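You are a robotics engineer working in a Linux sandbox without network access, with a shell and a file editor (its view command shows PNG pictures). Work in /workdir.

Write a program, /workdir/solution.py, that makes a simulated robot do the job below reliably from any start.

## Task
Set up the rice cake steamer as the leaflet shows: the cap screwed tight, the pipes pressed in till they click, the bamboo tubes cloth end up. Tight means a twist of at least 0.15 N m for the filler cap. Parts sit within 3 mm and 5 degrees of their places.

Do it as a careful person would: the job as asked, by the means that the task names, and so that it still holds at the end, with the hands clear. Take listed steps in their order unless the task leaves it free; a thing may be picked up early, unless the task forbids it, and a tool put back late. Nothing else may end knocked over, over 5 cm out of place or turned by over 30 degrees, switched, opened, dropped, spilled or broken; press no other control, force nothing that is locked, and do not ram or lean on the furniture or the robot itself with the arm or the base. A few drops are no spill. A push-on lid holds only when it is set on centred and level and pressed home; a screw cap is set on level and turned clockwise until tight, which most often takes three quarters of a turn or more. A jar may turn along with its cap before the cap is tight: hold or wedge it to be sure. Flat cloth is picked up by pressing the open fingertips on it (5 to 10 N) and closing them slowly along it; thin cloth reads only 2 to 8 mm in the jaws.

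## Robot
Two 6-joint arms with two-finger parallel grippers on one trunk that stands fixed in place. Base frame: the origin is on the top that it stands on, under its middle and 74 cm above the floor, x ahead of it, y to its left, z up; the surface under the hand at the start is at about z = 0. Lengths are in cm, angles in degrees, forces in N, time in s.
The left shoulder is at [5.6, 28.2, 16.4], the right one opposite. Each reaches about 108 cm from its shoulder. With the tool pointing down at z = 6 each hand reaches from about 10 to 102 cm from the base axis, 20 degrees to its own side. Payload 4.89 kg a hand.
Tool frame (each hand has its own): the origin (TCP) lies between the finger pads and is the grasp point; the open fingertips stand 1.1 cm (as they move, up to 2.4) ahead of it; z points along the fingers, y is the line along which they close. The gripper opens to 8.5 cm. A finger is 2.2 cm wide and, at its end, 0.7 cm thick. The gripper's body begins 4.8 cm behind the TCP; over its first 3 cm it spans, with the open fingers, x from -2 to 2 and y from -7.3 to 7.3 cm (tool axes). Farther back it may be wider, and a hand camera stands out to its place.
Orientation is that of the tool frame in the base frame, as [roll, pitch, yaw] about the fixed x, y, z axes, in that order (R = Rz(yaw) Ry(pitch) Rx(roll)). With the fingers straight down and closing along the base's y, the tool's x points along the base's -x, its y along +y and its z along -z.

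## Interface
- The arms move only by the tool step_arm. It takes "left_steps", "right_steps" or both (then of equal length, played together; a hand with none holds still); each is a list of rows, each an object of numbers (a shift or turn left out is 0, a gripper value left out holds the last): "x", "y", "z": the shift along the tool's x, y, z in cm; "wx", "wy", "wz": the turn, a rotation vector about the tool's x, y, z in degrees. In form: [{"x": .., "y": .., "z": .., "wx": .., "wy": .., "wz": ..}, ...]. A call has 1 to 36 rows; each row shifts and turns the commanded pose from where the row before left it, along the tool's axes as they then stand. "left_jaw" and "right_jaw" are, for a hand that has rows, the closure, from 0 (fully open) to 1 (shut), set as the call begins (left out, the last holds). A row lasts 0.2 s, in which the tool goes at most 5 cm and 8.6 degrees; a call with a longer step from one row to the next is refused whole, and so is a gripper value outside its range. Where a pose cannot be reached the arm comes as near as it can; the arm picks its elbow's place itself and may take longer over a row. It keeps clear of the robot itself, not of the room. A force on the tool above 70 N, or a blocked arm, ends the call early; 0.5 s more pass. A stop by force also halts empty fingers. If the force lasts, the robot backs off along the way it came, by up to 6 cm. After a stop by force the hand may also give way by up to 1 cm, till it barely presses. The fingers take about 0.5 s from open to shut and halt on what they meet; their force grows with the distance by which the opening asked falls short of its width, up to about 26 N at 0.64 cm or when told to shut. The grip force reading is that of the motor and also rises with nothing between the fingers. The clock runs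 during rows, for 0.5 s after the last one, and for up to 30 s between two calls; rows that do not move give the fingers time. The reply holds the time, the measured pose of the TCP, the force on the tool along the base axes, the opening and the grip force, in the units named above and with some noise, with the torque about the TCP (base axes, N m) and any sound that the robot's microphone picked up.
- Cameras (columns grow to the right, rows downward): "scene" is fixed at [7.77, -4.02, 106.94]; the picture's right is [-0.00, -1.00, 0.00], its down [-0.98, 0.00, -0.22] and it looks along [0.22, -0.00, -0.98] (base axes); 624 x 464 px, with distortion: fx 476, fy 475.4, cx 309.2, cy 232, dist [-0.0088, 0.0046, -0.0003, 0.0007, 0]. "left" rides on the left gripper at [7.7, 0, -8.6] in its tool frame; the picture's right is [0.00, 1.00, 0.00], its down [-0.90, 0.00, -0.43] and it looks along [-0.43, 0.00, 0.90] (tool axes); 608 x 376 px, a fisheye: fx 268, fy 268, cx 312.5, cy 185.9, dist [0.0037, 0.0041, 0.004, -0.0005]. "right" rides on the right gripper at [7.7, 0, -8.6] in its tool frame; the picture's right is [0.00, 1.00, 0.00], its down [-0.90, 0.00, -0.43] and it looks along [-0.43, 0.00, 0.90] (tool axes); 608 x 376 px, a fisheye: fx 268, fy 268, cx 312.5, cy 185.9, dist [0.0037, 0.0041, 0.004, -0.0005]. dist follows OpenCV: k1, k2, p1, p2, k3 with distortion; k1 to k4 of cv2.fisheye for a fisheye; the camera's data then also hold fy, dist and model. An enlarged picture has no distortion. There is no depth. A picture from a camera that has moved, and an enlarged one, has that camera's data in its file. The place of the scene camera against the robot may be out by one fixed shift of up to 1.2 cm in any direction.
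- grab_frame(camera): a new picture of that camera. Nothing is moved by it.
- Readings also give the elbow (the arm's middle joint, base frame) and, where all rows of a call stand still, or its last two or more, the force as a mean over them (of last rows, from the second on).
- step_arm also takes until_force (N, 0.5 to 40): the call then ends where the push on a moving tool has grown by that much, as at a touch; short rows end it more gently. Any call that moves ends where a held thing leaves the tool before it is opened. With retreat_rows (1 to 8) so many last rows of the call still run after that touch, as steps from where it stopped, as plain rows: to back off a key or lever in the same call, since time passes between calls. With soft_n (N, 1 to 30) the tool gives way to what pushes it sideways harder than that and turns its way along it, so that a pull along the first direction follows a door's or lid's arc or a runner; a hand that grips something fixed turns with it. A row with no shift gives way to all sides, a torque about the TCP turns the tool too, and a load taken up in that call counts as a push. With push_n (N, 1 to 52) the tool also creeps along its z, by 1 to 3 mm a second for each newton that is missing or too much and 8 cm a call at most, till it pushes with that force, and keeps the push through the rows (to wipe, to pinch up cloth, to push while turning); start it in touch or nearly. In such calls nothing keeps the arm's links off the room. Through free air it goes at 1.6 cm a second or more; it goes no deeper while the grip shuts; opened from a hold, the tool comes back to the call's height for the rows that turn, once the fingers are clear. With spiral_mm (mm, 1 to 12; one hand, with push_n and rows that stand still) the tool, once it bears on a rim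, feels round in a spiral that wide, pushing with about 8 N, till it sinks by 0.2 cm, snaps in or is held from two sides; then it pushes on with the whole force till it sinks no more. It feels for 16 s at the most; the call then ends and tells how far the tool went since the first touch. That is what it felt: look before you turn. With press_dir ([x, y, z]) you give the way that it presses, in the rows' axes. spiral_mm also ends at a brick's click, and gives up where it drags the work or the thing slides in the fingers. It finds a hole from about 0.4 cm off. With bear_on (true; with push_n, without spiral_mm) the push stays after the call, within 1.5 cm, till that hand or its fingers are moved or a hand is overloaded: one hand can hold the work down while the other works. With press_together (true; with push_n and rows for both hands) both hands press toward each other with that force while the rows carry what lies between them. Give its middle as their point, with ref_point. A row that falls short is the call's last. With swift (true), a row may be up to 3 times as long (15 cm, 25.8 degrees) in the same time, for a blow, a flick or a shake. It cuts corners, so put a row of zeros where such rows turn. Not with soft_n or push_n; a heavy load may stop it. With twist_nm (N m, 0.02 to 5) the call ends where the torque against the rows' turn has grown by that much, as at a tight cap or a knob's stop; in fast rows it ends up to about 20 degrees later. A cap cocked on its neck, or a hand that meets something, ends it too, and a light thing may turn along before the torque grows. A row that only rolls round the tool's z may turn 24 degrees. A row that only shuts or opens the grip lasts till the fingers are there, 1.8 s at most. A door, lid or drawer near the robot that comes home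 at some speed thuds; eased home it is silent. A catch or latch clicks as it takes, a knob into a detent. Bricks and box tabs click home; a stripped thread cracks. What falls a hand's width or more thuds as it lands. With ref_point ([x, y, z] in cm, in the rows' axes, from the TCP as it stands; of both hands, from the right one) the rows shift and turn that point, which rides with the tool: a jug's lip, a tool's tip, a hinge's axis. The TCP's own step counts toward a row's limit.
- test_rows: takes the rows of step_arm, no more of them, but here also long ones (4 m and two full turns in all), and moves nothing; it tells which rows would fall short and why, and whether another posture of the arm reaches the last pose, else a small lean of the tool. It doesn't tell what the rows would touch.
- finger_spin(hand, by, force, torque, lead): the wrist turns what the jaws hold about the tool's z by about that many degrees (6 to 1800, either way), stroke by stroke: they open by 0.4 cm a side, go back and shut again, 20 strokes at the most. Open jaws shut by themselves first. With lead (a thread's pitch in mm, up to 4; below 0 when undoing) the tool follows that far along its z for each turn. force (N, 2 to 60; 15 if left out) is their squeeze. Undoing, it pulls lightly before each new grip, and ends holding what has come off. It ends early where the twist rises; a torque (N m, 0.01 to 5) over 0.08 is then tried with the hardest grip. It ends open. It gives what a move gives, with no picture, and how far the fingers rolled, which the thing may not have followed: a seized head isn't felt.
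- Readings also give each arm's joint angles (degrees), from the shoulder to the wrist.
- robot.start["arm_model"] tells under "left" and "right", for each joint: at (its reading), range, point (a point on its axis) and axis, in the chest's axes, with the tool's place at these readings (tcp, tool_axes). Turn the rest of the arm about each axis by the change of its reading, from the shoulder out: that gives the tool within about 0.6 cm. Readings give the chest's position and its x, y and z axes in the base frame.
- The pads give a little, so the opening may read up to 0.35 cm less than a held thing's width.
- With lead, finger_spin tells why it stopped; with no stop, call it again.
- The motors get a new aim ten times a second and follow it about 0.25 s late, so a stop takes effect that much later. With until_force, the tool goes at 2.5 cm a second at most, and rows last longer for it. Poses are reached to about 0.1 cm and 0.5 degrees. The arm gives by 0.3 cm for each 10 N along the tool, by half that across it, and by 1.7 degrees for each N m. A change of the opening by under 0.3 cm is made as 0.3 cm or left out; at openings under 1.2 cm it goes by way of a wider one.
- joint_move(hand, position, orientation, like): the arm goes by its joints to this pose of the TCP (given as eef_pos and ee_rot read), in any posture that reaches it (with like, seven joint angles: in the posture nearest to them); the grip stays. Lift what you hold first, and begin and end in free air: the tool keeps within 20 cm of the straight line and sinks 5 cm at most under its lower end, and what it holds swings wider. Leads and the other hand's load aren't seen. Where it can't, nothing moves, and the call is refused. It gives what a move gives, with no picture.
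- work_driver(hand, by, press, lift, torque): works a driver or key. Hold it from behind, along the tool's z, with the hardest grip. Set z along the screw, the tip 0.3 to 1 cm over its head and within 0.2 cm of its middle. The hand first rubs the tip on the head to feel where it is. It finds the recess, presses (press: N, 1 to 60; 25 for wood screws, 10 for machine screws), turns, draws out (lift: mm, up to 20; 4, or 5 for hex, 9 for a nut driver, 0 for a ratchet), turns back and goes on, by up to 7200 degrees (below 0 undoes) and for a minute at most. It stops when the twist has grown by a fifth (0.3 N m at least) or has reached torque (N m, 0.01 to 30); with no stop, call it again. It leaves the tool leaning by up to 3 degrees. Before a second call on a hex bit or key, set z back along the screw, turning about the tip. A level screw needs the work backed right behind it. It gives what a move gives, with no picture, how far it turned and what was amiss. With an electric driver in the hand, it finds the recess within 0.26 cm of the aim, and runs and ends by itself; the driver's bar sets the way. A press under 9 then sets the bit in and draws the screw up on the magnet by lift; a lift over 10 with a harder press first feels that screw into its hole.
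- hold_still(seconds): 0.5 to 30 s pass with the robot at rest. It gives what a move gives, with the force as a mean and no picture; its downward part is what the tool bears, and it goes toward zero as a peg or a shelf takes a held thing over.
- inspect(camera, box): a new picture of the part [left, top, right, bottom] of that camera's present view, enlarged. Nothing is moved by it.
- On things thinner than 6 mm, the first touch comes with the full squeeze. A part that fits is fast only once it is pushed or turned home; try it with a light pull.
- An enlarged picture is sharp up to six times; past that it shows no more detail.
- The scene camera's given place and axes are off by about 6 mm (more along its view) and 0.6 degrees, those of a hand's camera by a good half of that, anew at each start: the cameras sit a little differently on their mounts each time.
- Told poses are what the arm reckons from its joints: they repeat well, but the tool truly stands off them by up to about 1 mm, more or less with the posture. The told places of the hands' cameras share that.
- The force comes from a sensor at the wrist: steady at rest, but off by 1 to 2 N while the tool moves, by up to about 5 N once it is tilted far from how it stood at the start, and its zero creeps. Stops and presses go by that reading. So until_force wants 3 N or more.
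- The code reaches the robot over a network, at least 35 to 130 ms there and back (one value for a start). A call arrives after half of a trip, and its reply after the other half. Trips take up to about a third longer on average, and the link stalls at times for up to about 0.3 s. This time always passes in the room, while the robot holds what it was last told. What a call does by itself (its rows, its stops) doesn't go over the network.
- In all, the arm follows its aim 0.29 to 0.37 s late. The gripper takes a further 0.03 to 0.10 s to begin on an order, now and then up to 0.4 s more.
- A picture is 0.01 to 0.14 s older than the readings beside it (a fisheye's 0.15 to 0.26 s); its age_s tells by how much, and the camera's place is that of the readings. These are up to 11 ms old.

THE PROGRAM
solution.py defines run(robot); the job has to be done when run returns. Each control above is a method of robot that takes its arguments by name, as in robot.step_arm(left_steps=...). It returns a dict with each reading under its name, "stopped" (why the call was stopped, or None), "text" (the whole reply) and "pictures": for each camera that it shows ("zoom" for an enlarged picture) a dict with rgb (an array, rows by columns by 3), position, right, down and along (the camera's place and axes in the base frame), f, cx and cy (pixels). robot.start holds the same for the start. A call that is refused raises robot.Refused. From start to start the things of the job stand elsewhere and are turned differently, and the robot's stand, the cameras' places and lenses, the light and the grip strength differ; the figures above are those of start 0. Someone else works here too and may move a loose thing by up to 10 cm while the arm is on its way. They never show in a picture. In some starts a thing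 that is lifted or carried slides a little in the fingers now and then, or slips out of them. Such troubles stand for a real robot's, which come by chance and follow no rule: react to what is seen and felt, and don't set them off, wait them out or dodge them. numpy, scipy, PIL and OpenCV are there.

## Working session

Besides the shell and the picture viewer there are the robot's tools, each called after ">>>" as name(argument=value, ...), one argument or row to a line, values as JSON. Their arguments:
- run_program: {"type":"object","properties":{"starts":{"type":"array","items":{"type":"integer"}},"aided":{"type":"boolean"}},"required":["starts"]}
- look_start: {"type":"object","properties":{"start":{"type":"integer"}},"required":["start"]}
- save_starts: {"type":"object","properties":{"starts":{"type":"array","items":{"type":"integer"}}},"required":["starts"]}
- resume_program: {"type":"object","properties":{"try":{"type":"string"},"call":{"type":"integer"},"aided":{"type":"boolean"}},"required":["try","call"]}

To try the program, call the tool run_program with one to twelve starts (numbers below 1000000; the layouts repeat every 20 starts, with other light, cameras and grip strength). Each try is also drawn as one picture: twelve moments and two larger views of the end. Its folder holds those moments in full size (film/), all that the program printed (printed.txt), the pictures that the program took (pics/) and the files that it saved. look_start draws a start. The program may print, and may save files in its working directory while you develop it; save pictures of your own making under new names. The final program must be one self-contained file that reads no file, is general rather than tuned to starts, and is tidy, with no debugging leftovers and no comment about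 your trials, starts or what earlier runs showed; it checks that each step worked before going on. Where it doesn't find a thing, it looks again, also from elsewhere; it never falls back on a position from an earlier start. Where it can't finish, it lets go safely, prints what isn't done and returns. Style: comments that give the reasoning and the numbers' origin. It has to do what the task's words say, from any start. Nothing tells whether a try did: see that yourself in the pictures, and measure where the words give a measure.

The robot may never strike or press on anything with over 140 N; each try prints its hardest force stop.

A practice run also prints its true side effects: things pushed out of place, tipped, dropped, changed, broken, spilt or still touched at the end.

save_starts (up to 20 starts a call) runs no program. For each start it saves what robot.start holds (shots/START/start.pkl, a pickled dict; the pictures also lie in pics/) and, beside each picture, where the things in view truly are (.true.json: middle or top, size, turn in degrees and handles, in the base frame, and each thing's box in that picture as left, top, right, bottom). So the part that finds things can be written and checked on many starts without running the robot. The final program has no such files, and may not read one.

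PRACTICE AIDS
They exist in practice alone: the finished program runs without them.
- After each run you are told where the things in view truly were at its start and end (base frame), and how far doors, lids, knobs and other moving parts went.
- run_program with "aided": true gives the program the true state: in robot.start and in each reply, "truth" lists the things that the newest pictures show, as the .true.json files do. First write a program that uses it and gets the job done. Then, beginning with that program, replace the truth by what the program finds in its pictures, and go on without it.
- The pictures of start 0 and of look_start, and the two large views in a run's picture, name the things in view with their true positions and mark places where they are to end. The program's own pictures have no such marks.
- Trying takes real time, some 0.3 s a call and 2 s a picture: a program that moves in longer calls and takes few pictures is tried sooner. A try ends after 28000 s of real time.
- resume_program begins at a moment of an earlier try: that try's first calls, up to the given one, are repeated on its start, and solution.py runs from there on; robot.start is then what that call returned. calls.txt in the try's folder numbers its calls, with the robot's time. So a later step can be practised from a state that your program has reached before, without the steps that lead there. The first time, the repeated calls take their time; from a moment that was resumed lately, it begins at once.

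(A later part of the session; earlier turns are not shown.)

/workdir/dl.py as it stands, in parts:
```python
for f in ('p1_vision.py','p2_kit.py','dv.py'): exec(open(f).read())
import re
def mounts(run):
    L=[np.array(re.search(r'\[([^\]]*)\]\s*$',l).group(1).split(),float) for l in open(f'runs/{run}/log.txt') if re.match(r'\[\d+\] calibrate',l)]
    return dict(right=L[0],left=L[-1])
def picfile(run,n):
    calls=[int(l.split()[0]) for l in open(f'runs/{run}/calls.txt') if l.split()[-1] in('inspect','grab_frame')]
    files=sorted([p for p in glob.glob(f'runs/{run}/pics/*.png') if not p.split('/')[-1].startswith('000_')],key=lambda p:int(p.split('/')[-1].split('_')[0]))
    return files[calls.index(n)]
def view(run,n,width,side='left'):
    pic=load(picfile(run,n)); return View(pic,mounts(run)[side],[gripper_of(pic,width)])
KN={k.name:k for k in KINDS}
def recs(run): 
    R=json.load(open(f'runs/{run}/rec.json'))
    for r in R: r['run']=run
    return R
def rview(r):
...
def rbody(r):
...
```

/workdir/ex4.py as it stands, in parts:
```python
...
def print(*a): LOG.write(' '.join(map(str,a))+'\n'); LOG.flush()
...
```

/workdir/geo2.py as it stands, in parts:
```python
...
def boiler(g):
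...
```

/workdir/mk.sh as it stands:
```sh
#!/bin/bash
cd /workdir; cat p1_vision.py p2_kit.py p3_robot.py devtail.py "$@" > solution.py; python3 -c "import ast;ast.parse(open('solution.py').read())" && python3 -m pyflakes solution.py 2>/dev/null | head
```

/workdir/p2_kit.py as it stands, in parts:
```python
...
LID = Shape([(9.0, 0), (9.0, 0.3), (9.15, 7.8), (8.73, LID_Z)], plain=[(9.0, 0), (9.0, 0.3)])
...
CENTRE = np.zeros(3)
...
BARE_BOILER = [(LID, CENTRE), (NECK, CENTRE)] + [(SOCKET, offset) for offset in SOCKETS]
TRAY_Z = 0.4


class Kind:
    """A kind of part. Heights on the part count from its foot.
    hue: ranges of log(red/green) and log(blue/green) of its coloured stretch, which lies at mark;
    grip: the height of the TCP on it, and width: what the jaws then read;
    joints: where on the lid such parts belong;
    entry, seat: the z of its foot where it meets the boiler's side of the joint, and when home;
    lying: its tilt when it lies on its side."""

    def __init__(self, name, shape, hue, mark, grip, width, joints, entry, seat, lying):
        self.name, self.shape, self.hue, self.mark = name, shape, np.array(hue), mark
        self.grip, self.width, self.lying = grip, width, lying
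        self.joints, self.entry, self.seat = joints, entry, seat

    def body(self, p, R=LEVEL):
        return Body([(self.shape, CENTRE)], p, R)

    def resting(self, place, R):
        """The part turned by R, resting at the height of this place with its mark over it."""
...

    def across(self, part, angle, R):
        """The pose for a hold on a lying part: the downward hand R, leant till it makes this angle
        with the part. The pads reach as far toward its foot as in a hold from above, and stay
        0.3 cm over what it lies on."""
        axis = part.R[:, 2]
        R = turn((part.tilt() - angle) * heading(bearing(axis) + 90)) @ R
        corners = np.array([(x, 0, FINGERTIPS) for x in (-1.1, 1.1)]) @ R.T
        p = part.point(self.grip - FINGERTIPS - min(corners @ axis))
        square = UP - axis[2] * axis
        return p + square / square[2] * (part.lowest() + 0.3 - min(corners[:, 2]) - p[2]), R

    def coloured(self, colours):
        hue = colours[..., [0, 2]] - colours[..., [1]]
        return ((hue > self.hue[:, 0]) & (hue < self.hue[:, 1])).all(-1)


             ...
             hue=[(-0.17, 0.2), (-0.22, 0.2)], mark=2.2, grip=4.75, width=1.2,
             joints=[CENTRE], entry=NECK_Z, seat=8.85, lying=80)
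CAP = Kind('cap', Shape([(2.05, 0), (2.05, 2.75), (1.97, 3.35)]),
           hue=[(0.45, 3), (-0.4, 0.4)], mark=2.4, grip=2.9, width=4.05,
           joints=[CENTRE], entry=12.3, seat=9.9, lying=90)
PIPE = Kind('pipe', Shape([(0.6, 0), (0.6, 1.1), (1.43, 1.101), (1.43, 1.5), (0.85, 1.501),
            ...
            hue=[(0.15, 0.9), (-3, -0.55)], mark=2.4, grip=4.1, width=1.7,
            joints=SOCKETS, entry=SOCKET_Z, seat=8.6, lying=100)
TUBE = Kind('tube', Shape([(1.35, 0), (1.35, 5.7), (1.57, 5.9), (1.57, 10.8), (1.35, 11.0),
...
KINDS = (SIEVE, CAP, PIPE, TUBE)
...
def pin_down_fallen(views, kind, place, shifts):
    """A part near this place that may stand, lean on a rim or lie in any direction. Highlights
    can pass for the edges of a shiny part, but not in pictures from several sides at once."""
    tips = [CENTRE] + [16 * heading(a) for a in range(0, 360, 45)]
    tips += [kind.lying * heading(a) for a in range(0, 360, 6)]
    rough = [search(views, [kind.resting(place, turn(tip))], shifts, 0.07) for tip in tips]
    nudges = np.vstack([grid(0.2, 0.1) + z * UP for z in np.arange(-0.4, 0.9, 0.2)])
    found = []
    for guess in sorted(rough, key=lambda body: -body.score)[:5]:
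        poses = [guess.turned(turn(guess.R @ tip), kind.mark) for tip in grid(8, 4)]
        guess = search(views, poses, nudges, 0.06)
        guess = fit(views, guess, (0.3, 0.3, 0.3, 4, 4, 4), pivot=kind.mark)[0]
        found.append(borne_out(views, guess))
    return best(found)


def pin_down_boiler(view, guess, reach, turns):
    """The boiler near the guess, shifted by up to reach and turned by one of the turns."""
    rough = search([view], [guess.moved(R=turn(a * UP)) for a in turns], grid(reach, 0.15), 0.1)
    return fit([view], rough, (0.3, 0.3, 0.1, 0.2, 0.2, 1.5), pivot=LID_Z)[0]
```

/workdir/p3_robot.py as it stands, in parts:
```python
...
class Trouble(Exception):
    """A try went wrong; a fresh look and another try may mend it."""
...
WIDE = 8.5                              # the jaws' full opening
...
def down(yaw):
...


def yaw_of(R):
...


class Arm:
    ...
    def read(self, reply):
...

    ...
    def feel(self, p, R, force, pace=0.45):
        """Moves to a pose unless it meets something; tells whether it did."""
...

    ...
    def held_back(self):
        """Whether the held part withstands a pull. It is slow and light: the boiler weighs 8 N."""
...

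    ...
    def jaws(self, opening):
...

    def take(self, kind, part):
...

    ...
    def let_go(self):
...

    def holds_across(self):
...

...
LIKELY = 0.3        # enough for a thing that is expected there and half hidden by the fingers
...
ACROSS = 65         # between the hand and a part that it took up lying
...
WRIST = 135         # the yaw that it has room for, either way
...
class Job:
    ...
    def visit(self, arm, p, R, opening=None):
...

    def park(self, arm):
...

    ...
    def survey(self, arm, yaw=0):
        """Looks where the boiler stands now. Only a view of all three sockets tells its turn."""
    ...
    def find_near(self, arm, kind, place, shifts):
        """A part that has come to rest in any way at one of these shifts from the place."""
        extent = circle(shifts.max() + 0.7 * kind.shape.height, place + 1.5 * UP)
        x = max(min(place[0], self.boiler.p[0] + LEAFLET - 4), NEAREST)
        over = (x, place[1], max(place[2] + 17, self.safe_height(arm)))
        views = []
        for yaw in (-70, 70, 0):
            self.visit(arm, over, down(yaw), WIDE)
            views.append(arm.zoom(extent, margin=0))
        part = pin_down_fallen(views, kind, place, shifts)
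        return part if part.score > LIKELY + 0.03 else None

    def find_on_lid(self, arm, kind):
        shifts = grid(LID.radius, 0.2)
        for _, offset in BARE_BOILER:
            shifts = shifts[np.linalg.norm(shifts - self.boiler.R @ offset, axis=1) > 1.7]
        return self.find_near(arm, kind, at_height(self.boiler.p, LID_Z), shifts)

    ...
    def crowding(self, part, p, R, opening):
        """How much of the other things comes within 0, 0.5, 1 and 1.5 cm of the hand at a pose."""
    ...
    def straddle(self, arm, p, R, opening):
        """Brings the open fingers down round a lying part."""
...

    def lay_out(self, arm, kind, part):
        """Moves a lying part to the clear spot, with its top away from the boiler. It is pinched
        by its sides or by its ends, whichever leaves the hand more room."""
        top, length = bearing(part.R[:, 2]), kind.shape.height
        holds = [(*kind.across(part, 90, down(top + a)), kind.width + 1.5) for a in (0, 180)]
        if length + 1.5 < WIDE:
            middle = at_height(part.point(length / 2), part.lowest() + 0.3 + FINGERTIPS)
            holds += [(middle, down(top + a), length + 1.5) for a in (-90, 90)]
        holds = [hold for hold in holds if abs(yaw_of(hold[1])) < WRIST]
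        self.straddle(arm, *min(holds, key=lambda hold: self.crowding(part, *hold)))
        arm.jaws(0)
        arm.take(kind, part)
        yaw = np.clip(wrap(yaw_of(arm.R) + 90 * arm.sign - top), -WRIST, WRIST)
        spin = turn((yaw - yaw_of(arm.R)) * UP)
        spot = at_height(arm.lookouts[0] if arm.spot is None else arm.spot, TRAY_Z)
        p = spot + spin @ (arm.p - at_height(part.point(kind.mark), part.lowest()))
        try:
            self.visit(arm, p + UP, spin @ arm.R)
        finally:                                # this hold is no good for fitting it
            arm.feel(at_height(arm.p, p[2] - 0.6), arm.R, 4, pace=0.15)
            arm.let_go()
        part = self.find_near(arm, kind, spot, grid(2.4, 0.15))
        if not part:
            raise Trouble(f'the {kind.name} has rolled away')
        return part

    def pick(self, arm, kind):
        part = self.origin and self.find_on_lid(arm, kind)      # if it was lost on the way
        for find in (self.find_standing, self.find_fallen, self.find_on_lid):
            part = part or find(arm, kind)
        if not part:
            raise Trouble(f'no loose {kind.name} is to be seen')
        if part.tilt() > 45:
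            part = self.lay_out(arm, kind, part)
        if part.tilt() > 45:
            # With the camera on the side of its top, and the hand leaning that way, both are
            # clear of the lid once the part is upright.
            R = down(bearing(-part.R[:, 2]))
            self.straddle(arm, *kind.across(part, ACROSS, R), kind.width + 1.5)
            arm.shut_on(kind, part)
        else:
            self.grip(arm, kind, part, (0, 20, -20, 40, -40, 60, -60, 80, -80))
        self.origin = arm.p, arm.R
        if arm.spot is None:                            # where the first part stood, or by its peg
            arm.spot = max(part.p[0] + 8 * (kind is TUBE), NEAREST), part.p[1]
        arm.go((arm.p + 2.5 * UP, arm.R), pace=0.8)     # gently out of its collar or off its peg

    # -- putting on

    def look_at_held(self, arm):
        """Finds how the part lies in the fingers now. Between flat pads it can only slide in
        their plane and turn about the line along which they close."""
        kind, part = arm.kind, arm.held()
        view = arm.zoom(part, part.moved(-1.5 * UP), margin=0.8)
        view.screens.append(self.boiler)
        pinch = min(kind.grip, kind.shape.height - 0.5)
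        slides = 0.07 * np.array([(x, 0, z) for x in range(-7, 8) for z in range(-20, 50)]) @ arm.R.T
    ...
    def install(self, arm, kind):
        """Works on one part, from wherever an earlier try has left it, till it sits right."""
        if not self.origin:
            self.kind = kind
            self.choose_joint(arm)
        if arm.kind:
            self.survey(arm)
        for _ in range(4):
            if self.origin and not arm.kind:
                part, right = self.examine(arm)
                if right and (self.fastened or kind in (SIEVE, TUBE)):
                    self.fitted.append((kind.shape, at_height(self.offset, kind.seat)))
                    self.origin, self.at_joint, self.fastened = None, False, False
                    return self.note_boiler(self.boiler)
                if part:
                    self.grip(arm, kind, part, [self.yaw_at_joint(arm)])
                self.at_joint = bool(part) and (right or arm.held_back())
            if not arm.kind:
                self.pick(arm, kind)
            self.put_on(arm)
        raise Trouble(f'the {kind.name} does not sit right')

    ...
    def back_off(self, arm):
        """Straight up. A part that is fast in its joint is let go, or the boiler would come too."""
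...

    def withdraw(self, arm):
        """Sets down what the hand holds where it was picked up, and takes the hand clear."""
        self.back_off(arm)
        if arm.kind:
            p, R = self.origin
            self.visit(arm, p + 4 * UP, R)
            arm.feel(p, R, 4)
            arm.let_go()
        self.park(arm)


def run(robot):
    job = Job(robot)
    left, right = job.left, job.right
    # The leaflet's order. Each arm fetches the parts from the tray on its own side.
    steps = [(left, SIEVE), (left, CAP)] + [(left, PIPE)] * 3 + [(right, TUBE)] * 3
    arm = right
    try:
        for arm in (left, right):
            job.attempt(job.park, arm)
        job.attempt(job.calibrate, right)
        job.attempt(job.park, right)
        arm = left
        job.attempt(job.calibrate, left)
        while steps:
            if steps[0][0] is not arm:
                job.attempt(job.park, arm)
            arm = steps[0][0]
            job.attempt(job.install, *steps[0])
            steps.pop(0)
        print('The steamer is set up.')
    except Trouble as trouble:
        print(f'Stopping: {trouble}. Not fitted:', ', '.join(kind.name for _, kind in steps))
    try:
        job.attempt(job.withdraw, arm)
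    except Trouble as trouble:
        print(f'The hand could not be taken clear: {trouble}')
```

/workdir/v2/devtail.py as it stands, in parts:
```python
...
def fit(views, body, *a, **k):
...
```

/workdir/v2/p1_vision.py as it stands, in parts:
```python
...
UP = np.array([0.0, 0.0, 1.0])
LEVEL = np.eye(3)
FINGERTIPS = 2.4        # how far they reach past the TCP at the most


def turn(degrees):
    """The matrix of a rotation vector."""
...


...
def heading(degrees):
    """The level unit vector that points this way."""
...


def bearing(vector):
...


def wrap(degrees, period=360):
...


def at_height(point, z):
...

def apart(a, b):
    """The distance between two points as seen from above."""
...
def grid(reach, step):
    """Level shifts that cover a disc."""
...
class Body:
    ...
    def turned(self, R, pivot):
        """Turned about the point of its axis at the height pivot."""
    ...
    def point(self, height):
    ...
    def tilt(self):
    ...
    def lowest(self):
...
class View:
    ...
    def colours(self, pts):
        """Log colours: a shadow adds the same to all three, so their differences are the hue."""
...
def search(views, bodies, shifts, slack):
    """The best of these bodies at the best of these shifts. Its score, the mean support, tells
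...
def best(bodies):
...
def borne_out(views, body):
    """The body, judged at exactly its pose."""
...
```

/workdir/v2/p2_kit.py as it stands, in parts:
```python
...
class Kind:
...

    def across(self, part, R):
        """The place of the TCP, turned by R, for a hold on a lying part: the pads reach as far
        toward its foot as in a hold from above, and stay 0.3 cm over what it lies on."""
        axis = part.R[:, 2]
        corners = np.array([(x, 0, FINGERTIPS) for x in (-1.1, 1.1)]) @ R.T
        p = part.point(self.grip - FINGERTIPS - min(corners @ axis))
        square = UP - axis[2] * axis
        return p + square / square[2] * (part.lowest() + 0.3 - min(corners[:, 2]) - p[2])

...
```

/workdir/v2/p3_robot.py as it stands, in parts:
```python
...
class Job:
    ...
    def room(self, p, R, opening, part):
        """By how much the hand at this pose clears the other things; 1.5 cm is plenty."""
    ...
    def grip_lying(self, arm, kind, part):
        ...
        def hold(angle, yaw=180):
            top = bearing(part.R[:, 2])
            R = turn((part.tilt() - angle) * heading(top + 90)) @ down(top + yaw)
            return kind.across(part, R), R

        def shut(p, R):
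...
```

View /workdir/view/m.png

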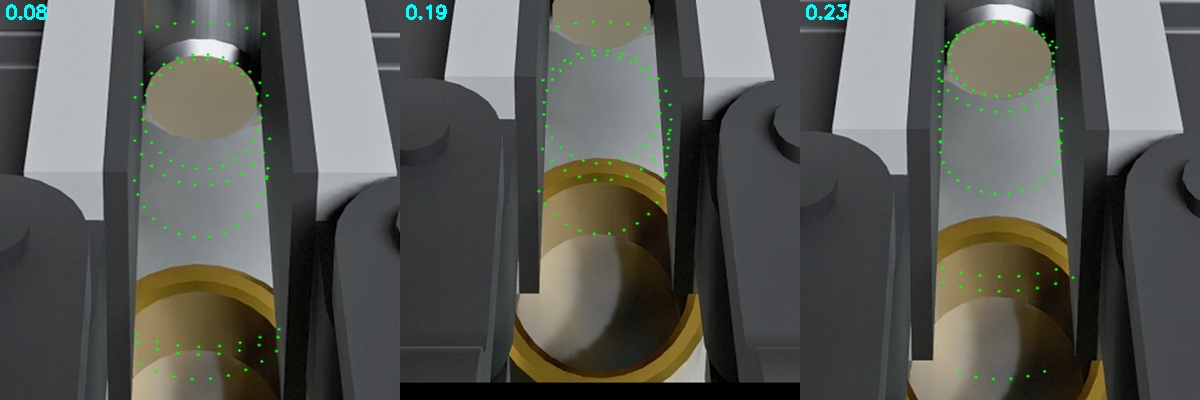

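```bash
cd /workdir && python3 - <<'E'
s=open('p3_robot.py').read()
def cut(a,b,new):
    global s
    i=s.index(a); j=s.index(b,i); s=s[:i]+new+s[j:]
cut("    def lay_out(","        try:\n            self.visit(arm, p + UP",'''    def lay_out(self, arm, kind, part):
        """Moves a lying part to the clear spot, with its top away from the boiler. It is pinched
        by its sides or by its ends, whichever leaves the hand more room. If it lies tipped, the
        hand leans by half of that to take it and by the other half to lay it flat."""
        top, length = bearing(part.R[:, 2]), kind.shape.height
        tipped = (part.tilt() - kind.lying[0]) * heading(top + 90)
        pinches = [(kind.mark, a, 2 * kind.shape.radius) for a in (0, 180)]
        if length + 1.4 < WIDE and np.linalg.norm(tipped) < 15:
            pinches += [(length / 2, a, length) for a in (-90, 90)]
        holds = [(*pinch(part, height, turn(tipped / 2) @ down(top + a)), width + 1.4)
                 for height, a, width in pinches if abs(wrap(top + a)) < WRIST]
        self.straddle(arm, *min(holds, key=lambda hold: self.crowding(part, *hold)))
        arm.jaws(0)
        arm.take(kind, part)
        yaw = np.clip(wrap(yaw_of(arm.R) + 90 * arm.sign - top), -WRIST, WRIST)
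        spin = turn((yaw - yaw_of(arm.R)) * UP) @ turn(-tipped)
        spot = at_height(arm.lookouts[0] if arm.spot is None else arm.spot, TRAY_Z)
        p = kind.resting(spot, spin @ part.R).p + spin @ (arm.p - part.p)
''')
s=s.replace('''            R = down(bearing(-part.R[:, 2]))
            self.straddle(arm, *kind.across(part, ACROSS, R), kind.width + 1.5)
''','''            top = bearing(part.R[:, 2])
            R = turn((part.tilt() - ACROSS) * heading(top + 90)) @ down(top + 180)
            self.straddle(arm, kind.across(part, R), R, kind.width + 1.5)
''')
s=s.replace('''        if arm.kind:
            self.survey(arm)
        for _ in range(4):''','''        if arm.holds_across():      # it may have swung round in the fingers
            self.put_back(arm)
        if arm.kind:
            self.survey(arm)
        for _ in range(4):''')
cut("    def withdraw(","\n\ndef run(",'''    def withdraw(self, arm):
        self.back_off(arm)
        if arm.kind:
            self.put_back(arm)
        self.park(arm)
''')
s=s.replace('''    # -- putting on
''','''    def put_back(self, arm):
        """Sets down what the hand holds where it was picked up."""
        p, R = self.origin
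        self.visit(arm, p + 4 * UP, R)
        arm.feel(p, R, 4)
        arm.let_go()

    # -- putting on
''')
s=s.replace('''        top, length = bearing(part.R[:, 2]), kind.shape.height
        tipped''','''        top, length = bearing(part.R[:, 2]), kind.shape.height
        tipped''')
s=s.replace('''        holds = [(*pinch(part, height, turn(tipped / 2) @ down(top + a)), width + 1.4)
                 for height, a, width in pinches if abs(wrap(top + a)) < WRIST]
''','''        holds = []
        for height, yaw, width in pinches:
            R = turn(tipped / 2) @ down(yaw)
            if abs(wrap(yaw)) < WRIST:
                holds.append((just_clear(part, part.point(height), R, R[:, 2]), R, width + 1.4))
''').replace("[(kind.mark, a, 2 * kind","[(kind.mark, top + a, 2 * kind").replace("[(length / 2, a, length)","[(length / 2, top + a, length)")
open('p3_robot.py','w').write(s)

s=open('p2_kit.py').read()
cut("    def across(","    def coloured",'''    def across(self, part, R):
        """The place of the TCP, turned by R, for a hold on a lying part in which the pads reach as
        far toward its foot as in a hold from above."""
        axis = part.R[:, 2]
        p = part.point(self.grip - FINGERTIPS - min(PAD_CORNERS @ R.T @ axis))
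        return just_clear(part, p, R, UP - axis[2] * axis)

''')
s=s.replace('''TRAY_Z = 0.4
''','''TRAY_Z = 0.4


def just_clear(part, p, R, way):
    """Moves the TCP along a way till the fingertips are 0.3 cm over what the part lies on."""
    return p + way / way[2] * (part.lowest() + 0.3 - min(PAD_CORNERS @ R[2]) - p[2])
''')
s=s.replace("lying: its tilt when it lies on its side.","lying: the tilts at which it can lie on its side, the usual one first.")
s=s.replace("lying=80)","lying=[80, 131])").replace("lying=90)","lying=[90])").replace("lying=100)","lying=[100])")
s=s.replace("tips += [kind.lying * heading(a) for a in range(0, 360, 6)]","tips += [tilt * heading(a) for tilt in kind.lying for a in range(0, 360, 6)]")
open('p2_kit.py','w').write(s)
s=open('p1_vision.py').read()
s=s.replace("FINGERTIPS = 2.4        # how far they reach past the TCP at the most\n","FINGERTIPS = 2.4        # how far they reach past the TCP at the most\nPAD_CORNERS = np.array([(-1.1, 0, FINGERTIPS), (1.1, 0, FINGERTIPS)])\n")
open('p1_vision.py','w').write(s)
E
./mk.sh ex12.py; sed -n '/def lay_out/,/def pick/p' p3_robot.py
```

```text
    def lay_out(self, arm, kind, part):
        """Moves a lying part to the clear spot, with its top away from the boiler. It is pinched
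        by its sides or by its ends, whichever leaves the hand more room. If it lies tipped, the
        hand leans by half of that to take it and by the other half to lay it flat."""
        top, length = bearing(part.R[:, 2]), kind.shape.height
        tipped = (part.tilt() - kind.lying[0]) * heading(top + 90)
        pinches = [(kind.mark, top + a, 2 * kind.shape.radius) for a in (0, 180)]
        if length + 1.4 < WIDE and np.linalg.norm(tipped) < 15:
            pinches += [(length / 2, top + a, length) for a in (-90, 90)]
        holds = []
        for height, yaw, width in pinches:
            R = turn(tipped / 2) @ down(yaw)
            if abs(wrap(yaw)) < WRIST:
                holds.append((just_clear(part, part.point(height), R, R[:, 2]), R, width + 1.4))
        self.straddle(arm, *min(holds, key=lambda hold: self.crowding(part, *hold)))
        arm.jaws(0)
        arm.take(kind, part)
        yaw = np.clip(wrap(yaw_of(arm.R) + 90 * arm.sign - top), -WRIST, WRIST)
        spin = turn((yaw - yaw_of(arm.R)) * UP) @ turn(-tipped)
        spot = at_height(arm.lookouts[0] if arm.spot is None else arm.spot, TRAY_Z)
        p = kind.resting(spot, spin @ part.R).p + spin @ (arm.p - part.p)
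        try:
            self.visit(arm, p + UP, spin @ arm.R)
        finally:                                # this hold is no good for fitting it
            arm.feel(at_height(arm.p, p[2] - 0.6), arm.R, 4, pace=0.15)
            arm.let_go()
        part = self.find_near(arm, kind, spot, grid(2.4, 0.15))
        if not part:
            raise Trouble(f'the {kind.name} has rolled away')
        return part

    def pick(self, arm, kind):
```

>>> run_program(
  starts=[1,2,4,7],
  aided=true,
)

```text
start 1: the program ran to its end; ended at 667 s after 258 calls; force stops 0; side effects: none; picture: runs/038_start1/film.png
truly, at the start (base frame, cm): tin boiler middle [29.7, -12.4, 5.5], turned -88.0 degrees; bamboo tube middle [32.8, -32.5, 6.4], turned -90.0 degrees; bamboo tube middle [32.9, -41.0, 6.4], turned -90.0 degrees; bamboo tube middle [32.9, -49.5, 6.4], turned -90.0 degrees; filler sieve middle [27.3, 14.5, 2.1], turned -98.0 degrees; steam pipe middle [40.2, 26.2, 3.1], turned -98.0 degrees; steam pipe middle [38.9, 17.8, 3.1], turned -98.0 degrees; steam pipe middle [37.7, 9.4, 3.1], turned -98.0 degrees; filler cap middle [28.8, 24.3, 2.1], turned -98.0 degrees; steamer leaflet middle [60.6, -13.4, 13.3], turned -90.0 degrees; beige parts tray middle [35.0, 18.4, 0.8], turned -98.0 degrees; yellow t-shirt middle [46.0, 48.3, 2.6], its own corners (two of the hem, then the upper outer ends) [[42.5, 50.0, 0.2], [41.1, 48.1, 0.2], [45.9, 39.6, 0.1], [37.3, 58.0, 0.1]], the middle of its top edge [47.0, 53.6, 0.2], 24% lying open; beige peg tray middle [32.9, -41.0, 1.1], turned -90.0 degrees
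truly, at the end (base frame, cm): tin boiler middle [26.7, -7.5, 5.5], turned -48.0 degrees; bamboo tube middle [32.8, -32.5, 6.4], turned -90.0 degrees; bamboo tube middle [32.9, -41.0, 6.4], turned -90.0 degrees; bamboo tube middle [32.9, -49.5, 6.4], turned -90.0 degrees; filler sieve middle [27.5, 3.8, 1.5], turned 50.0 degrees; steam pipe middle [40.2, 26.2, 3.1], turned -98.0 degrees; steam pipe middle [38.9, 17.8, 3.1], turned -98.0 degrees; steam pipe middle [37.7, 9.4, 3.1], turned -98.0 degrees; filler cap middle [28.8, 24.3, 2.1], turned -98.0 degrees; beige peg tray middle [32.9, -41.0, 1.1], turned -90.0 degrees; yellow t-shirt middle [46.0, 48.3, 2.6], its own corners (two of the hem, then the upper outer ends) [[42.5, 50.0, 0.2], [41.1, 48.1, 0.2], [45.9, 39.6, 0.1], [37.3, 58.0, 0.1]], the middle of its top edge [47.0, 53.6, 0.2], 24% lying open
the sieve slipped out of the fingers; trying again
the sieve slipped out of the fingers; trying again
the sieve slipped out of the fingers; trying again
the sieve slipped out of the fingers; trying again
something was in the way of the left hand; trying again
Stopping: the sieve slipped out of the fingers. Not fitted: sieve, cap, pipe, pipe, pipe, tube, tube, tube

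start 2: the program ran to its end; ended at 617 s after 207 calls; force stops 0; side effects: none; picture: runs/038_start2/film.png
truly, at the start (base frame, cm): tin boiler middle [36.2, 1.9, 5.5], turned -93.0 degrees; bamboo tube middle [35.2, -20.3, 6.4], turned -84.0 degrees; bamboo tube middle [36.1, -28.7, 6.4], turned -84.0 degrees; bamboo tube middle [37.1, -37.2, 6.4], turned -84.0 degrees; filler sieve middle [32.2, 30.4, 2.1], turned -100.0 degrees; steam pipe middle [45.4, 41.8, 3.1], turned -100.0 degrees; steam pipe middle [43.9, 33.5, 3.1], turned -100.0 degrees; steam pipe middle [42.5, 25.1, 3.1], turned -100.0 degrees; filler cap middle [33.9, 40.3, 2.1], turned -100.0 degrees; steamer leaflet middle [65.6, 1.6, 13.3], turned -90.0 degrees; yellow t-shirt middle [51.0, 63.3, 2.6], its own corners (two of the hem, then the upper outer ends) [[47.5, 65.0, 0.2], [46.1, 63.1, 0.2], [50.9, 54.6, 0.1], [42.3, 73.0, 0.1]], the middle of its top edge [52.0, 68.6, 0.2], 24% lying open; beige parts tray middle [40.0, 34.2, 0.8], turned -100.0 degrees; beige peg tray middle [36.1, -28.7, 1.1], turned -84.0 degrees
truly, at the end (base frame, cm): tin boiler middle [25.2, 6.9, 5.5], turned -94.0 degrees; bamboo tube middle [35.2, -20.3, 6.4], turned -84.0 degrees; bamboo tube middle [36.1, -28.7, 6.4], turned -84.0 degrees; bamboo tube middle [37.1, -37.2, 6.4], turned -84.0 degrees; filler sieve middle [5.6, 33.0, 1.4], turned 38.0 degrees; steam pipe middle [45.4, 41.8, 3.1], turned -100.0 degrees; steam pipe middle [43.9, 33.5, 3.1], turned -100.0 degrees; steam pipe middle [42.5, 25.1, 3.1], turned -100.0 degrees; filler cap middle [33.9, 40.3, 2.1], turned -100.0 degrees; beige parts tray middle [40.0, 34.2, 0.8], turned -100.0 degrees; beige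 peg tray middle [36.1, -28.7, 1.1], turned -84.0 degrees; yellow t-shirt middle [51.0, 63.3, 2.6], its own corners (two of the hem, then the upper outer ends) [[47.5, 65.0, 0.2], [46.1, 63.1, 0.2], [50.9, 54.6, 0.1], [42.3, 73.0, 0.1]], the middle of its top edge [52.0, 68.6, 0.2], 24% lying open
the sieve slipped out of the fingers; trying again
the sieve slipped out of the fingers; trying again
the sieve slipped out of the fingers; trying again
the sieve slipped out of the fingers; trying again
the sieve slipped out of the fingers; trying again
Stopping: the sieve slipped out of the fingers. Not fitted: sieve, cap, pipe, pipe, pipe, tube, tube, tube

start 4: the program ran to its end; ended at 601 s after 197 calls; force stops 0; side effects: none; picture: runs/038_start4/film.png
truly, at the start (base frame, cm): tin boiler middle [28.9, -8.9, 5.5], turned -88.0 degrees; bamboo tube middle [29.7, -31.9, 6.4], turned -79.0 degrees; bamboo tube middle [31.3, -40.2, 6.4], turned -79.0 degrees; bamboo tube middle [32.8, -48.6, 6.4], turned -79.0 degrees; filler sieve middle [28.1, 18.8, 2.1], turned -102.0 degrees; steam pipe middle [41.7, 29.7, 3.1], turned -102.0 degrees; steam pipe middle [39.9, 21.4, 3.1], turned -102.0 degrees; steam pipe middle [38.2, 13.1, 3.1], turned -102.0 degrees; filler cap middle [30.2, 28.6, 2.1], turned -102.0 degrees; steamer leaflet middle [60.6, -8.4, 13.3], turned -90.0 degrees; beige peg tray middle [31.3, -40.2, 1.1], turned -79.0 degrees; yellow t-shirt middle [46.0, 53.3, 2.6], its own corners (two of the hem, then the upper outer ends) [[42.5, 55.0, 0.2], [41.1, 53.1, 0.2], [45.9, 44.6, 0.1], [37.3, 63.0, 0.1]], the middle of its top edge [47.0, 58.6, 0.2], 24% lying open; beige parts tray middle [36.0, 22.2, 0.8], turned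 -102.0 degrees
truly, at the end (base frame, cm): tin boiler middle [24.5, -6.0, 5.5], turned -86.0 degrees; bamboo tube middle [29.7, -31.9, 6.4], turned -79.0 degrees; bamboo tube middle [31.3, -40.2, 6.4], turned -79.0 degrees; bamboo tube middle [32.8, -48.6, 6.4], turned -79.0 degrees; filler sieve middle [31.9, 20.9, 1.8], turned 145.0 degrees; steam pipe middle [41.7, 29.7, 3.1], turned -102.0 degrees; steam pipe middle [39.9, 21.4, 3.1], turned -102.0 degrees; steam pipe middle [38.2, 13.1, 3.1], turned -102.0 degrees; filler cap middle [30.2, 28.6, 2.1], turned -102.0 degrees; beige peg tray middle [31.3, -40.2, 1.1], turned -79.0 degrees; yellow t-shirt middle [46.0, 53.3, 2.6], its own corners (two of the hem, then the upper outer ends) [[42.5, 55.0, 0.2], [41.1, 53.1, 0.2], [45.9, 44.6, 0.1], [37.3, 63.0, 0.1]], the middle of its top edge [47.0, 58.6, 0.2], 24% lying open; beige parts tray middle [36.0, 22.2, 0.8], turned -102.0 degrees
the sieve slipped out of the fingers; trying again
the sieve slipped out of the fingers; trying again
the sieve slipped out of the fingers; trying again
the sieve slipped out of the fingers; trying again
the sieve slipped out of the fingers; trying again
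Stopping: the sieve slipped out of the fingers. Not fitted: sieve, cap, pipe, pipe, pipe, tube, tube, tube

start 7: the program ran to its end; ended at 532 s after 183 calls; force stops 0; side effects: none; picture: runs/038_start7/film.png
truly, at the start (base frame, cm): tin boiler middle [37.5, 1.2, 5.5], turned -84.0 degrees; bamboo tube middle [36.3, -20.7, 6.4], turned -85.0 degrees; bamboo tube middle [37.1, -29.2, 6.4], turned -85.0 degrees; bamboo tube middle [37.9, -37.6, 6.4], turned -85.0 degrees; filler sieve middle [31.1, 29.9, 2.1], turned -99.0 degrees; steam pipe middle [44.2, 41.4, 3.1], turned -99.0 degrees; steam pipe middle [42.8, 33.0, 3.1], turned -99.0 degrees; steam pipe middle [41.4, 24.6, 3.1], turned -99.0 degrees; filler cap middle [32.7, 39.7, 2.1], turned -99.0 degrees; yellow t-shirt middle [51.0, 63.3, 2.6], its own corners (two of the hem, then the upper outer ends) [[47.5, 65.0, 0.2], [46.1, 63.1, 0.2], [50.9, 54.6, 0.1], [42.3, 73.0, 0.1]], the middle of its top edge [52.0, 68.6, 0.2], 24% lying open; beige parts tray middle [38.8, 33.7, 0.8], turned -99.0 degrees; steamer leaflet middle [65.6, 1.6, 13.3], turned -90.0 degrees
truly, at the end (base frame, cm): tin boiler middle [34.3, 2.9, 5.5], turned -85.0 degrees; bamboo tube middle [36.3, -20.7, 6.4], turned -85.0 degrees; bamboo tube middle [37.1, -29.2, 6.4], turned -85.0 degrees; bamboo tube middle [37.9, -37.6, 6.4], turned -85.0 degrees; filler sieve middle [27.1, 26.9, 2.1], turned -104.0 degrees; steam pipe middle [44.2, 41.4, 3.1], turned -99.0 degrees; steam pipe middle [42.8, 33.0, 3.1], turned -99.0 degrees; steam pipe middle [41.4, 24.6, 3.1], turned -99.0 degrees; filler cap middle [32.7, 39.7, 2.1], turned -99.0 degrees; beige parts tray middle [38.8, 33.7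, 0.8], turned -99.0 degrees; beige peg tray middle [37.1, -29.2, 1.1], turned -85.0 degrees; yellow t-shirt middle [51.0, 63.3, 2.6], its own corners (two of the hem, then the upper outer ends) [[47.5, 65.0, 0.2], [46.1, 63.1, 0.2], [50.9, 54.6, 0.1], [42.3, 73.0, 0.1]], the middle of its top edge [52.0, 68.6, 0.2], 24% lying open
the jaws read 2.15 cm, which is not the sieve; trying again
the sieve slipped out of the fingers; trying again
the sieve slipped out of the fingers; trying again
the sieve slipped out of the fingers; trying again
the sieve slipped out of the fingers; trying again
Stopping: the sieve slipped out of the fingers. Not fitted: sieve, cap, pipe, pipe, pipe, tube, tube, tube
```

```bash
cd /workdir && awk '/DROP/{f=1} f' runs/038_start4/log.txt | grep -av "  fit \|survey\|None\|step l 2 {}" | awk '/find_near \(.p/{c++} c>=1' | cut -c1-165 | head -34
```

```text
[57] find_near ('p [29.02 -9.01 10.73] tilt 141.6 sc 0.39 ev 74 sieve err [  0.24 -27.52   7.5 ] ttilt 80 tfoot -0.3 tyaw -115.0', (array([28.87, -8.91,  8.6 ]),))
[58]    step l 11 {'left_jaw': 0.4729411764705882} [33.52, -11.49, 16.83] [-179.8, -30.6, 151.5] F [-0.5, -0.9, 0.2] Mz -0.03 w 4.53 0.1 
[59]    step l 4 {'until_force': 6} [33.51, -11.48, 15.4] [-179.8, -30.6, 151.0] F [-1.1, -1.5, 0.4] Mz -0.09 w 4.53 0.0 
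[61]    step l 11 {'until_force': 6} [31.42, -10.36, 11.32] [179.8, -31.0, 151.7] F [-0.8, -1.2, -0.5] Mz -0.05 w 4.53 0.0 
[63]    step l 6 {'until_force': 4} [31.25, -10.19, 10.94] [179.9, -31.0, 151.2] F [0.0, -1.2, 0.5] Mz -0.02 w 4.56 0.0 ['stopped in row 6 (left hand): the force on 
[65]    step l 3 {} [31.24, -10.19, 11.13] [-179.7, -30.6, 151.5] F [0.0, -0.6, -0.5] Mz 0.0 w 4.53 0.1 
[66]    step l 4 {'left_jaw': 1.0} [31.31, -10.21, 11.18] [-179.8, -30.6, 151.5] F [-0.4, -1.5, -0.1] Mz -0.1 w 0.0 20.7 ['stopped in row 3 (left hand): the held thi
[67]    step l 27 {} [28.08, 17.49, 17.0] [-179.5, 30.9, -89.8] F [-1.3, -0.2, -0.3] Mz -0.08 w 0.0 21.0 
[68]    step l 36 {'until_force': 4} [28.12, 17.45, 11.51] [-179.5, 30.9, -89.8] F [-1.7, 0.2, 0.0] Mz -0.12 w 0.0 20.7 
[69]    step l 36 {'until_force': 4} [28.18, 17.35, 6.0] [-179.5, 30.9, -89.8] F [-1.6, 0.6, 0.3] Mz -0.1 w 0.0 21.4 
[70]    step l 19 {'until_force': 4} [28.15, 17.33, 4.69] [-179.5, 30.9, -89.8] F [-1.4, -0.2, 0.9] Mz -0.1 w 0.0 21.2 ['stopped in row 11 (left hand): the force on 
[72]    step l 4 {'left_jaw': 0.8352941176470589} [28.17, 17.29, 4.78] [-179.4, 30.9, -89.8] F [-3.0, 0.0, 2.8] Mz -0.11 w 1.43 0.0 
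[72] TROUBLE in pick the sieve slipped out of the fingers
[72] TROUBLE in install the sieve slipped out of the fingers
[73]    step l 4 {'left_jaw': 0.6470588235294117} [28.16, 17.27, 4.73] [-179.4, 31.0, -89.7] F [-2.0, -0.2, 1.2] Mz -0.1 w 3.01 0.1 
[74]    step l 15 {} [28.18, 17.41, 16.67] [-179.4, 30.9, -89.8] F [-1.5, 0.3, -0.9] Mz -0.12 w 3.04 0.0 
[74] back_off False
[75]    step l 23 {'left_jaw': 0.0} [28.94, -8.86, 29.67] [179.9, -0.1, 180.0] F [0.0, 1.0, -0.3] Mz -0.01 w 8.53 0.0 
[78]    step l 10 {'left_jaw': 0.0} [28.01, -8.46, 29.58] [-180.0, 0.0, 130.0] F [0.6, -0.4, -0.5] Mz -0.01 w 8.53 0.1 
[81]    step l 16 {'left_jaw': 0.0} [28.11, -8.37, 29.62] [179.9, 0.0, -130.1] F [-0.1, -0.2, -0.1] Mz 0.0 w 8.53 0.1 
[84]    step l 19 {'left_jaw': 0.0} [28.09, -8.3, 25.65] [-179.8, 0.2, 110.3] F [0.4, 0.4, -0.3] Mz 0.0 w 8.53 0.0 
[86]    step l 21 {'left_jaw': 0.0} [28.03, -8.36, 25.62] [-180.0, 0.2, -110.1] F [-0.1, 0.8, -0.3] Mz -0.01 w 8.53 0.1 
[88]    step l 12 {'left_jaw': 0.0} [28.02, -8.36, 25.61] [-179.9, 0.3, -179.9] F [-0.5, 0.4, 0.2] Mz -0.01 w 8.53 0.1 
[89] find_near ('p [28.16 -8.47 10.76] tilt 142.6 sc 0.38 ev 69 sieve err [ -1.27 -28.22   7.61] ttilt 81 tfoot -0.6 tyaw -99.0', (array([28.03, -8.37,  8.6 ]),))
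[90]    step l 11 {'left_jaw': 0.4729411764705882} [32.49, -11.29, 16.72] [-179.9, -31.7, 147.7] F [-0.6, -0.8, 0.1] Mz -0.03 w 4.53 0.2 
[91]    step l 3 {'until_force': 6} [32.58, -11.28, 15.37] [-179.9, -31.0, 147.8] F [-0.8, -0.4, -0.2] Mz -0.02 w 4.53 0.0 
[93]    step l 11 {'until_force': 6} [30.5, -9.99, 11.37] [179.7, -31.4, 148.0] F [-1.0, -1.5, -0.3] Mz -0.09 w 4.53 0.1 
[95]    step l 6 {'until_force': 4} [30.27, -9.74, 10.94] [-180.0, -31.5, 148.2] F [-0.6, -1.6, 0.3] Mz -0.06 w 4.53 0.0 ['stopped in row 6 (left hand): the force on
[97]    step l 3 {} [30.27, -9.76, 11.14] [-179.5, -31.1, 147.5] F [-0.6, -0.9, -0.5] Mz -0.05 w 4.53 0.1 
[98]    step l 4 {'left_jaw': 1.0} [30.35, -9.82, 11.21] [-179.9, -31.4, 147.7] F [2.1, -1.8, 0.3] Mz -0.04 w 0.0 20.6 ['stopped in row 4 (left hand): the held thing
[99]    step l 28 {} [28.09, 17.48, 17.02] [179.8, 31.0, -90.2] F [-1.3, 0.2, -0.5] Mz -0.11 w 0.0 20.8 
[100]    step l 36 {'until_force': 4} [28.05, 17.43, 11.45] [179.7, 31.0, -90.3] F [-1.0, 0.6, -0.4] Mz -0.07 w 0.0 21.2 
[101]    step l 36 {'until_force': 4} [28.07, 17.4, 5.98] [179.8, 31.0, -90.2] F [-1.4, -0.2, 0.0] Mz -0.09 w 0.0 20.5 
[102]    step l 19 {'until_force': 4} [28.01, 17.39, 4.46] [179.7, 31.0, -90.3] F [-1.6, 0.3, 0.2] Mz -0.11 w 0.0 20.7 ['stopped in row 12 (left hand): the force on 
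```

```bash
cd /workdir && cat > t_near.py <<'E'
exec(open('dl.py').read())
import sys,multiprocessing as mp
def cases(run,kind,limit=99):
    L=open(f'runs/{run}/log.txt').read().split('\n'); out=[]; seen=[]; yaw=0
    for i,l in enumerate(L):
        m=re.search(r'survey p \[([^\]]*)\].*yawerr (\S+) tyaw (\S+)',l)
        if m: yaw=float(m.group(3))+90; bp=np.array(m.group(1).split(),float)
        m=re.match(r'\[(\d+)\] find_near .*array\(\[([^\]]*)\]',l)
        if m:
            pl=np.array(m.group(2).split(','),float)
            if any(apart(pl,s)<1.5 for s in seen): continue
            seen.append(pl)
            e=re.search(r'p \[([^\]]*)\] tilt.*err \[([^\]]*)\] ttilt (\d+)',L[i-1]); 
            out.append((run,kind,int(m.group(1)),pl,yaw,bp,L[i-1]))
    return out[:limit]
def colour_share(views,kind,b):
    r=np.interp(kind.mark,kind.shape.outer[:,1],kind.shape.outer[:,0])
    pts=np.array([b.point(kind.mark+dz) for dz in np.arange(-1.5,0.9,0.2)])
    return np.mean([kind.coloured(v.colours(pts)).mean() for v in views])
def work(c):
    run,kn,n,pl,yaw,bp,line=c; kind=KN[kn]
    vs=[view(run,k,8.5) for k in (n-4,n-2,n)]
    if pl[2]>5:
        sh=grid(LID.radius,0.2)
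        for s,o in BARE_BOILER[1:]: sh=sh[np.linalg.norm(sh-turn(yaw*UP)@o,axis=1)>s.radius+0.8]
    else: sh=grid(2.4,0.15)
    b=pin_down_fallen(vs,kind,pl,sh)
    k=[q for q in KINDS if q is kind][0]
    e=re.search(r'p \[([^\]]*)\] tilt.*err \[([^\]]*)\] ttilt (\d+)',line)
    return run,n,pl,b.score,b.tilt(),b.point(kind.mark),colour_share(vs,kind,b),b.lowest()
if __name__=='__main__':
    C=cases('037_start2','sieve',30)+cases('037_start1','sieve',24)+cases('038_start4','sieve',1)+cases('038_start7','sieve',1)+cases('038_start2','sieve',1)+cases('038_start1','sieve',1)+cases('033_start5','sieve')+cases('033_start7','sieve')+cases('033_start2','sieve')+cases('037_start7','sieve')+cases('037_start4','sieve')+cases('035_start11','pipe',10)+cases('035_start10','pipe',2)+cases('035_start9','pipe',10)
    print(len(C))
    with mp.Pool(2) as P: R=P.map(work,C)
    pickle.dump(R,open('near.pkl','wb'))
    for r in sorted(R,key=lambda r:-r[3])[:32]: print(r[0],r[1],'sc %.2f tilt %.0f'%(r[3],r[4]),r[5].round(1),'col %.2f low %.1f'%(r[6],r[7]), 'off %.1f'%apart(r[2],r[5]))
E
export OMP_NUM_THREADS=1; time python3 t_near.py
```

```text
77
035_start11 674 sc 0.59 tilt 100 [50.1  3.9  1.3] col 0.67 low 0.1 off 1.0
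035_start11 304 sc 0.59 tilt 100 [48.2  4.3  1.4] col 0.94 low 0.1 off 1.3
035_start9 301 sc 0.58 tilt 100 [46.  11.2  1.7] col 1.00 low 0.4 off 0.7
037_start2 142 sc 0.54 tilt 130 [31.1 17.3  1.2] col 0.44 low 0.0 off 1.2
037_start1 168 sc 0.50 tilt 81 [10.8 -8.1  1.6] col 1.00 low 0.1 off 1.7
033_start7 102 sc 0.47 tilt 80 [20.2 15.2  1.7] col 1.00 low 0.1 off 0.7
033_start5 59 sc 0.46 tilt 80 [28.3  6.6 10.1] col 1.00 low 8.5 off 8.5
037_start7 147 sc 0.45 tilt 80 [37.7 26.3  2. ] col 1.00 low 0.4 off 0.3
037_start4 100 sc 0.43 tilt 80 [30.4 18.7  2.1] col 1.00 low 0.5 off 0.8
033_start2 114 sc 0.42 tilt 80 [31.5 27.9  2. ] col 1.00 low 0.4 off 1.0
037_start7 127 sc 0.41 tilt 80 [36.7 15.1  1.6] col 0.97 low 0.0 off 1.1
035_start10 167 sc 0.36 tilt 100 [ 34.9 -15.2   9.7] col 0.97 low 8.4 off 4.1
035_start10 264 sc 0.35 tilt 100 [ 33.  -14.5   9.7] col 0.97 low 8.4 off 3.9
037_start1 162 sc 0.32 tilt 122 [ 52.2 -10.4   0.7] col 1.00 low -0.6 off 2.3
037_start7 109 sc 0.30 tilt 74 [55.5  1.6  2.4] col 0.39 low 0.7 off 2.3
037_start2 226 sc 0.29 tilt 121 [57.2  4.5  0.8] col 0.97 low -0.6 off 1.8
037_start2 360 sc 0.28 tilt 123 [57.3 16.2  0.5] col 1.00 low -0.7 off 2.6
037_start2 106 sc 0.27 tilt 120 [57.2  4.8  0.7] col 0.78 low -0.7 off 2.5
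037_start2 118 sc 0.27 tilt 73 [54.2 21.7  1.4] col 0.00 low -0.3 off 2.3
037_start2 130 sc 0.27 tilt 137 [23.6 24.7  0.6] col 0.00 low -0.6 off 0.6
037_start2 174 sc 0.27 tilt 73 [53.7 20.9  1.6] col 0.00 low -0.1 off 2.6
033_start2 108 sc 0.26 tilt 140 [23.6 24.7  0.6] col 0.00 low -0.6 off 0.5
037_start2 458 sc 0.26 tilt 19 [45.4 41.9  2.6] col 0.06 low 0.2 off 2.6
033_start2 102 sc 0.26 tilt 136 [27.6 48.8  0.8] col 0.00 low -0.4 off 1.3
037_start2 124 sc 0.26 tilt 136 [27.6 48.8  0.8] col 0.00 low -0.4 off 1.3
037_start1 314 sc 0.25 tilt 135 [27.6 13.1  1.6] col 1.00 low 0.4 off 1.4
037_start1 118 sc 0.25 tilt 124 [18.8  8.4  1.1] col 1.00 low -0.1 off 0.5
037_start1 124 sc 0.24 tilt 142 [22.4 32.6  1. ] col 0.00 low -0.3 off 0.3
037_start2 232 sc 0.24 tilt 80 [23.  29.3  1.7] col 0.06 low 0.1 off 2.6
037_start2 212 sc 0.22 tilt 71 [54.2 22.2  1.2] col 0.00 low -0.6 off 2.6
037_start1 130 sc 0.22 tilt 69 [ 50.2 -24.2   2.4] col 0.39 low 0.6 off 1.9
037_start7 121 sc 0.22 tilt 74 [55.5 -9.   2.2] col 0.39 low 0.6 off 2.0
real	8m55.112s
user	16m53.661s
sys	0m19.785s
```

```bash
cd /workdir && python3 - <<'E'
s=open('p2_kit.py').read()
def cut(a,b,new):
    global s
    i=s.index(a); j=s.index(b,i); s=s[:i]+new+s[j:]
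cut("    tips = [CENTRE] + [16","\n\ndef pin_down_boiler",'''    groups = [[CENTRE] + [16 * heading(a) for a in range(0, 360, 45)]]
    groups += [[tilt * heading(a) for a in range(0, 360, 6)] for tilt in kind.lying]
    nudges = np.vstack([grid(0.2, 0.1) + z * UP for z in np.arange(-0.4, 0.9, 0.2)])
    found = []
    for tips in groups:
        rough = [search(views, [kind.resting(place, turn(tip))], shifts, 0.07) for tip in tips]
        for guess in sorted(rough, key=lambda body: -body.score)[:2 + len(tips) // 30]:
            poses = [guess.turned(turn(guess.R @ tip), kind.mark) for tip in grid(8, 4)]
            guess = search(views, poses, nudges, 0.06)
            guess = fit(views, guess, (0.3, 0.3, 0.3, 4, 4, 4), pivot=kind.mark)[0]
            found.append(borne_out(views, guess))
    return best(found)
''')
open('p2_kit.py','w').write(s)
s=open('p3_robot.py').read()
s=s.replace('''        return part if part.score > LIKELY + 0.03 else None
''','''        rests = part.lowest() > place[2] - 0.6
        return part if rests and part.score > LIKELY + 0.03 else None
''')
s=s.replace('''        shifts = grid(LID.radius, 0.2)
        for _, offset in BARE_BOILER:
            shifts = shifts[np.linalg.norm(shifts - self.boiler.R @ offset, axis=1) > 1.7]
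''','''        """The neck and the sockets are left out, as their rims look like a part's flange."""
        shifts = grid(LID.radius, 0.2)
        for shape, offset in BARE_BOILER[1:]:
            away = np.linalg.norm(shifts - self.boiler.R @ offset, axis=1)
            shifts = shifts[away > shape.radius + 0.8]
''')
s=s.replace('''        arm.jaws(0)
        arm.take(kind, part)
''','''        arm.jaws(0)
        arm.take(kind, part)
        if arm.held_back():
            arm.let_go()
            raise Trouble(f'what the jaws hold is no loose {kind.name}')
''')
open('p3_robot.py','w').write(s)
s=open('t_near.py').read()
i=s.index("    C=cases(");j=s.index("\n",i)
s=s[:i]+"    C=[c for c in cases('037_start1','sieve')+cases('037_start2','sieve') if c[2] in (314,168,142,162,226)]+cases('038_start4','sieve',1)+cases('038_start7','sieve',1)+cases('038_start2','sieve',1)+cases('038_start1','sieve',1)+cases('033_start5','sieve')+cases('035_start10','pipe',2)"+s[j:]
open('t_near.py','w').write(s)
E
export OMP_NUM_THREADS=1; time python3 t_near.py; ./mk.sh ex12.py
```

```text
15
037_start2 142 sc 0.54 tilt 130 [31.1 17.3  1.2] col 0.44 low 0.0 off 1.2
037_start1 168 sc 0.51 tilt 81 [10.8 -8.1  1.6] col 1.00 low 0.1 off 1.7
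033_start5 59 sc 0.46 tilt 80 [28.3  6.6 10.1] col 1.00 low 8.5 off 8.5
037_start1 314 sc 0.44 tilt 80 [27.8 14.4  2. ] col 1.00 low 0.4 off 0.2
035_start10 167 sc 0.36 tilt 100 [ 34.9 -15.2   9.7] col 0.97 low 8.4 off 4.1
035_start10 264 sc 0.35 tilt 100 [ 33.  -14.5   9.7] col 0.97 low 8.4 off 3.9
037_start1 162 sc 0.32 tilt 122 [ 52.2 -10.4   0.7] col 1.00 low -0.6 off 2.3
037_start2 226 sc 0.29 tilt 121 [57.2  4.5  0.8] col 0.97 low -0.6 off 1.8
037_start2 168 sc 0.27 tilt 72 [55.5  2.6  2.1] col 0.36 low 0.3 off 1.5
037_start2 162 sc 0.22 tilt 72 [55.4 15.2  2.4] col 0.39 low 0.7 off 2.5
038_start2 57 sc 0.17 tilt 85 [27.7  3.7  8.9] col 0.56 low 7.4 off 8.7
038_start1 57 sc 0.17 tilt 79 [ 21.4 -13.7  10.1] col 0.69 low 8.5 off 8.4
038_start4 57 sc 0.16 tilt 77 [20.5 -8.8  9.8] col 0.69 low 8.2 off 8.4
037_start1 142 sc 0.14 tilt 72 [37.3  4.6  2.5] col 0.00 low 0.8 off 2.0
038_start7 71 sc 0.14 tilt 139 [41.7 -5.2  9.1] col 1.00 low 7.8 off 7.6
real	3m26.758s
user	5m54.728s
sys	0m12.938s
```

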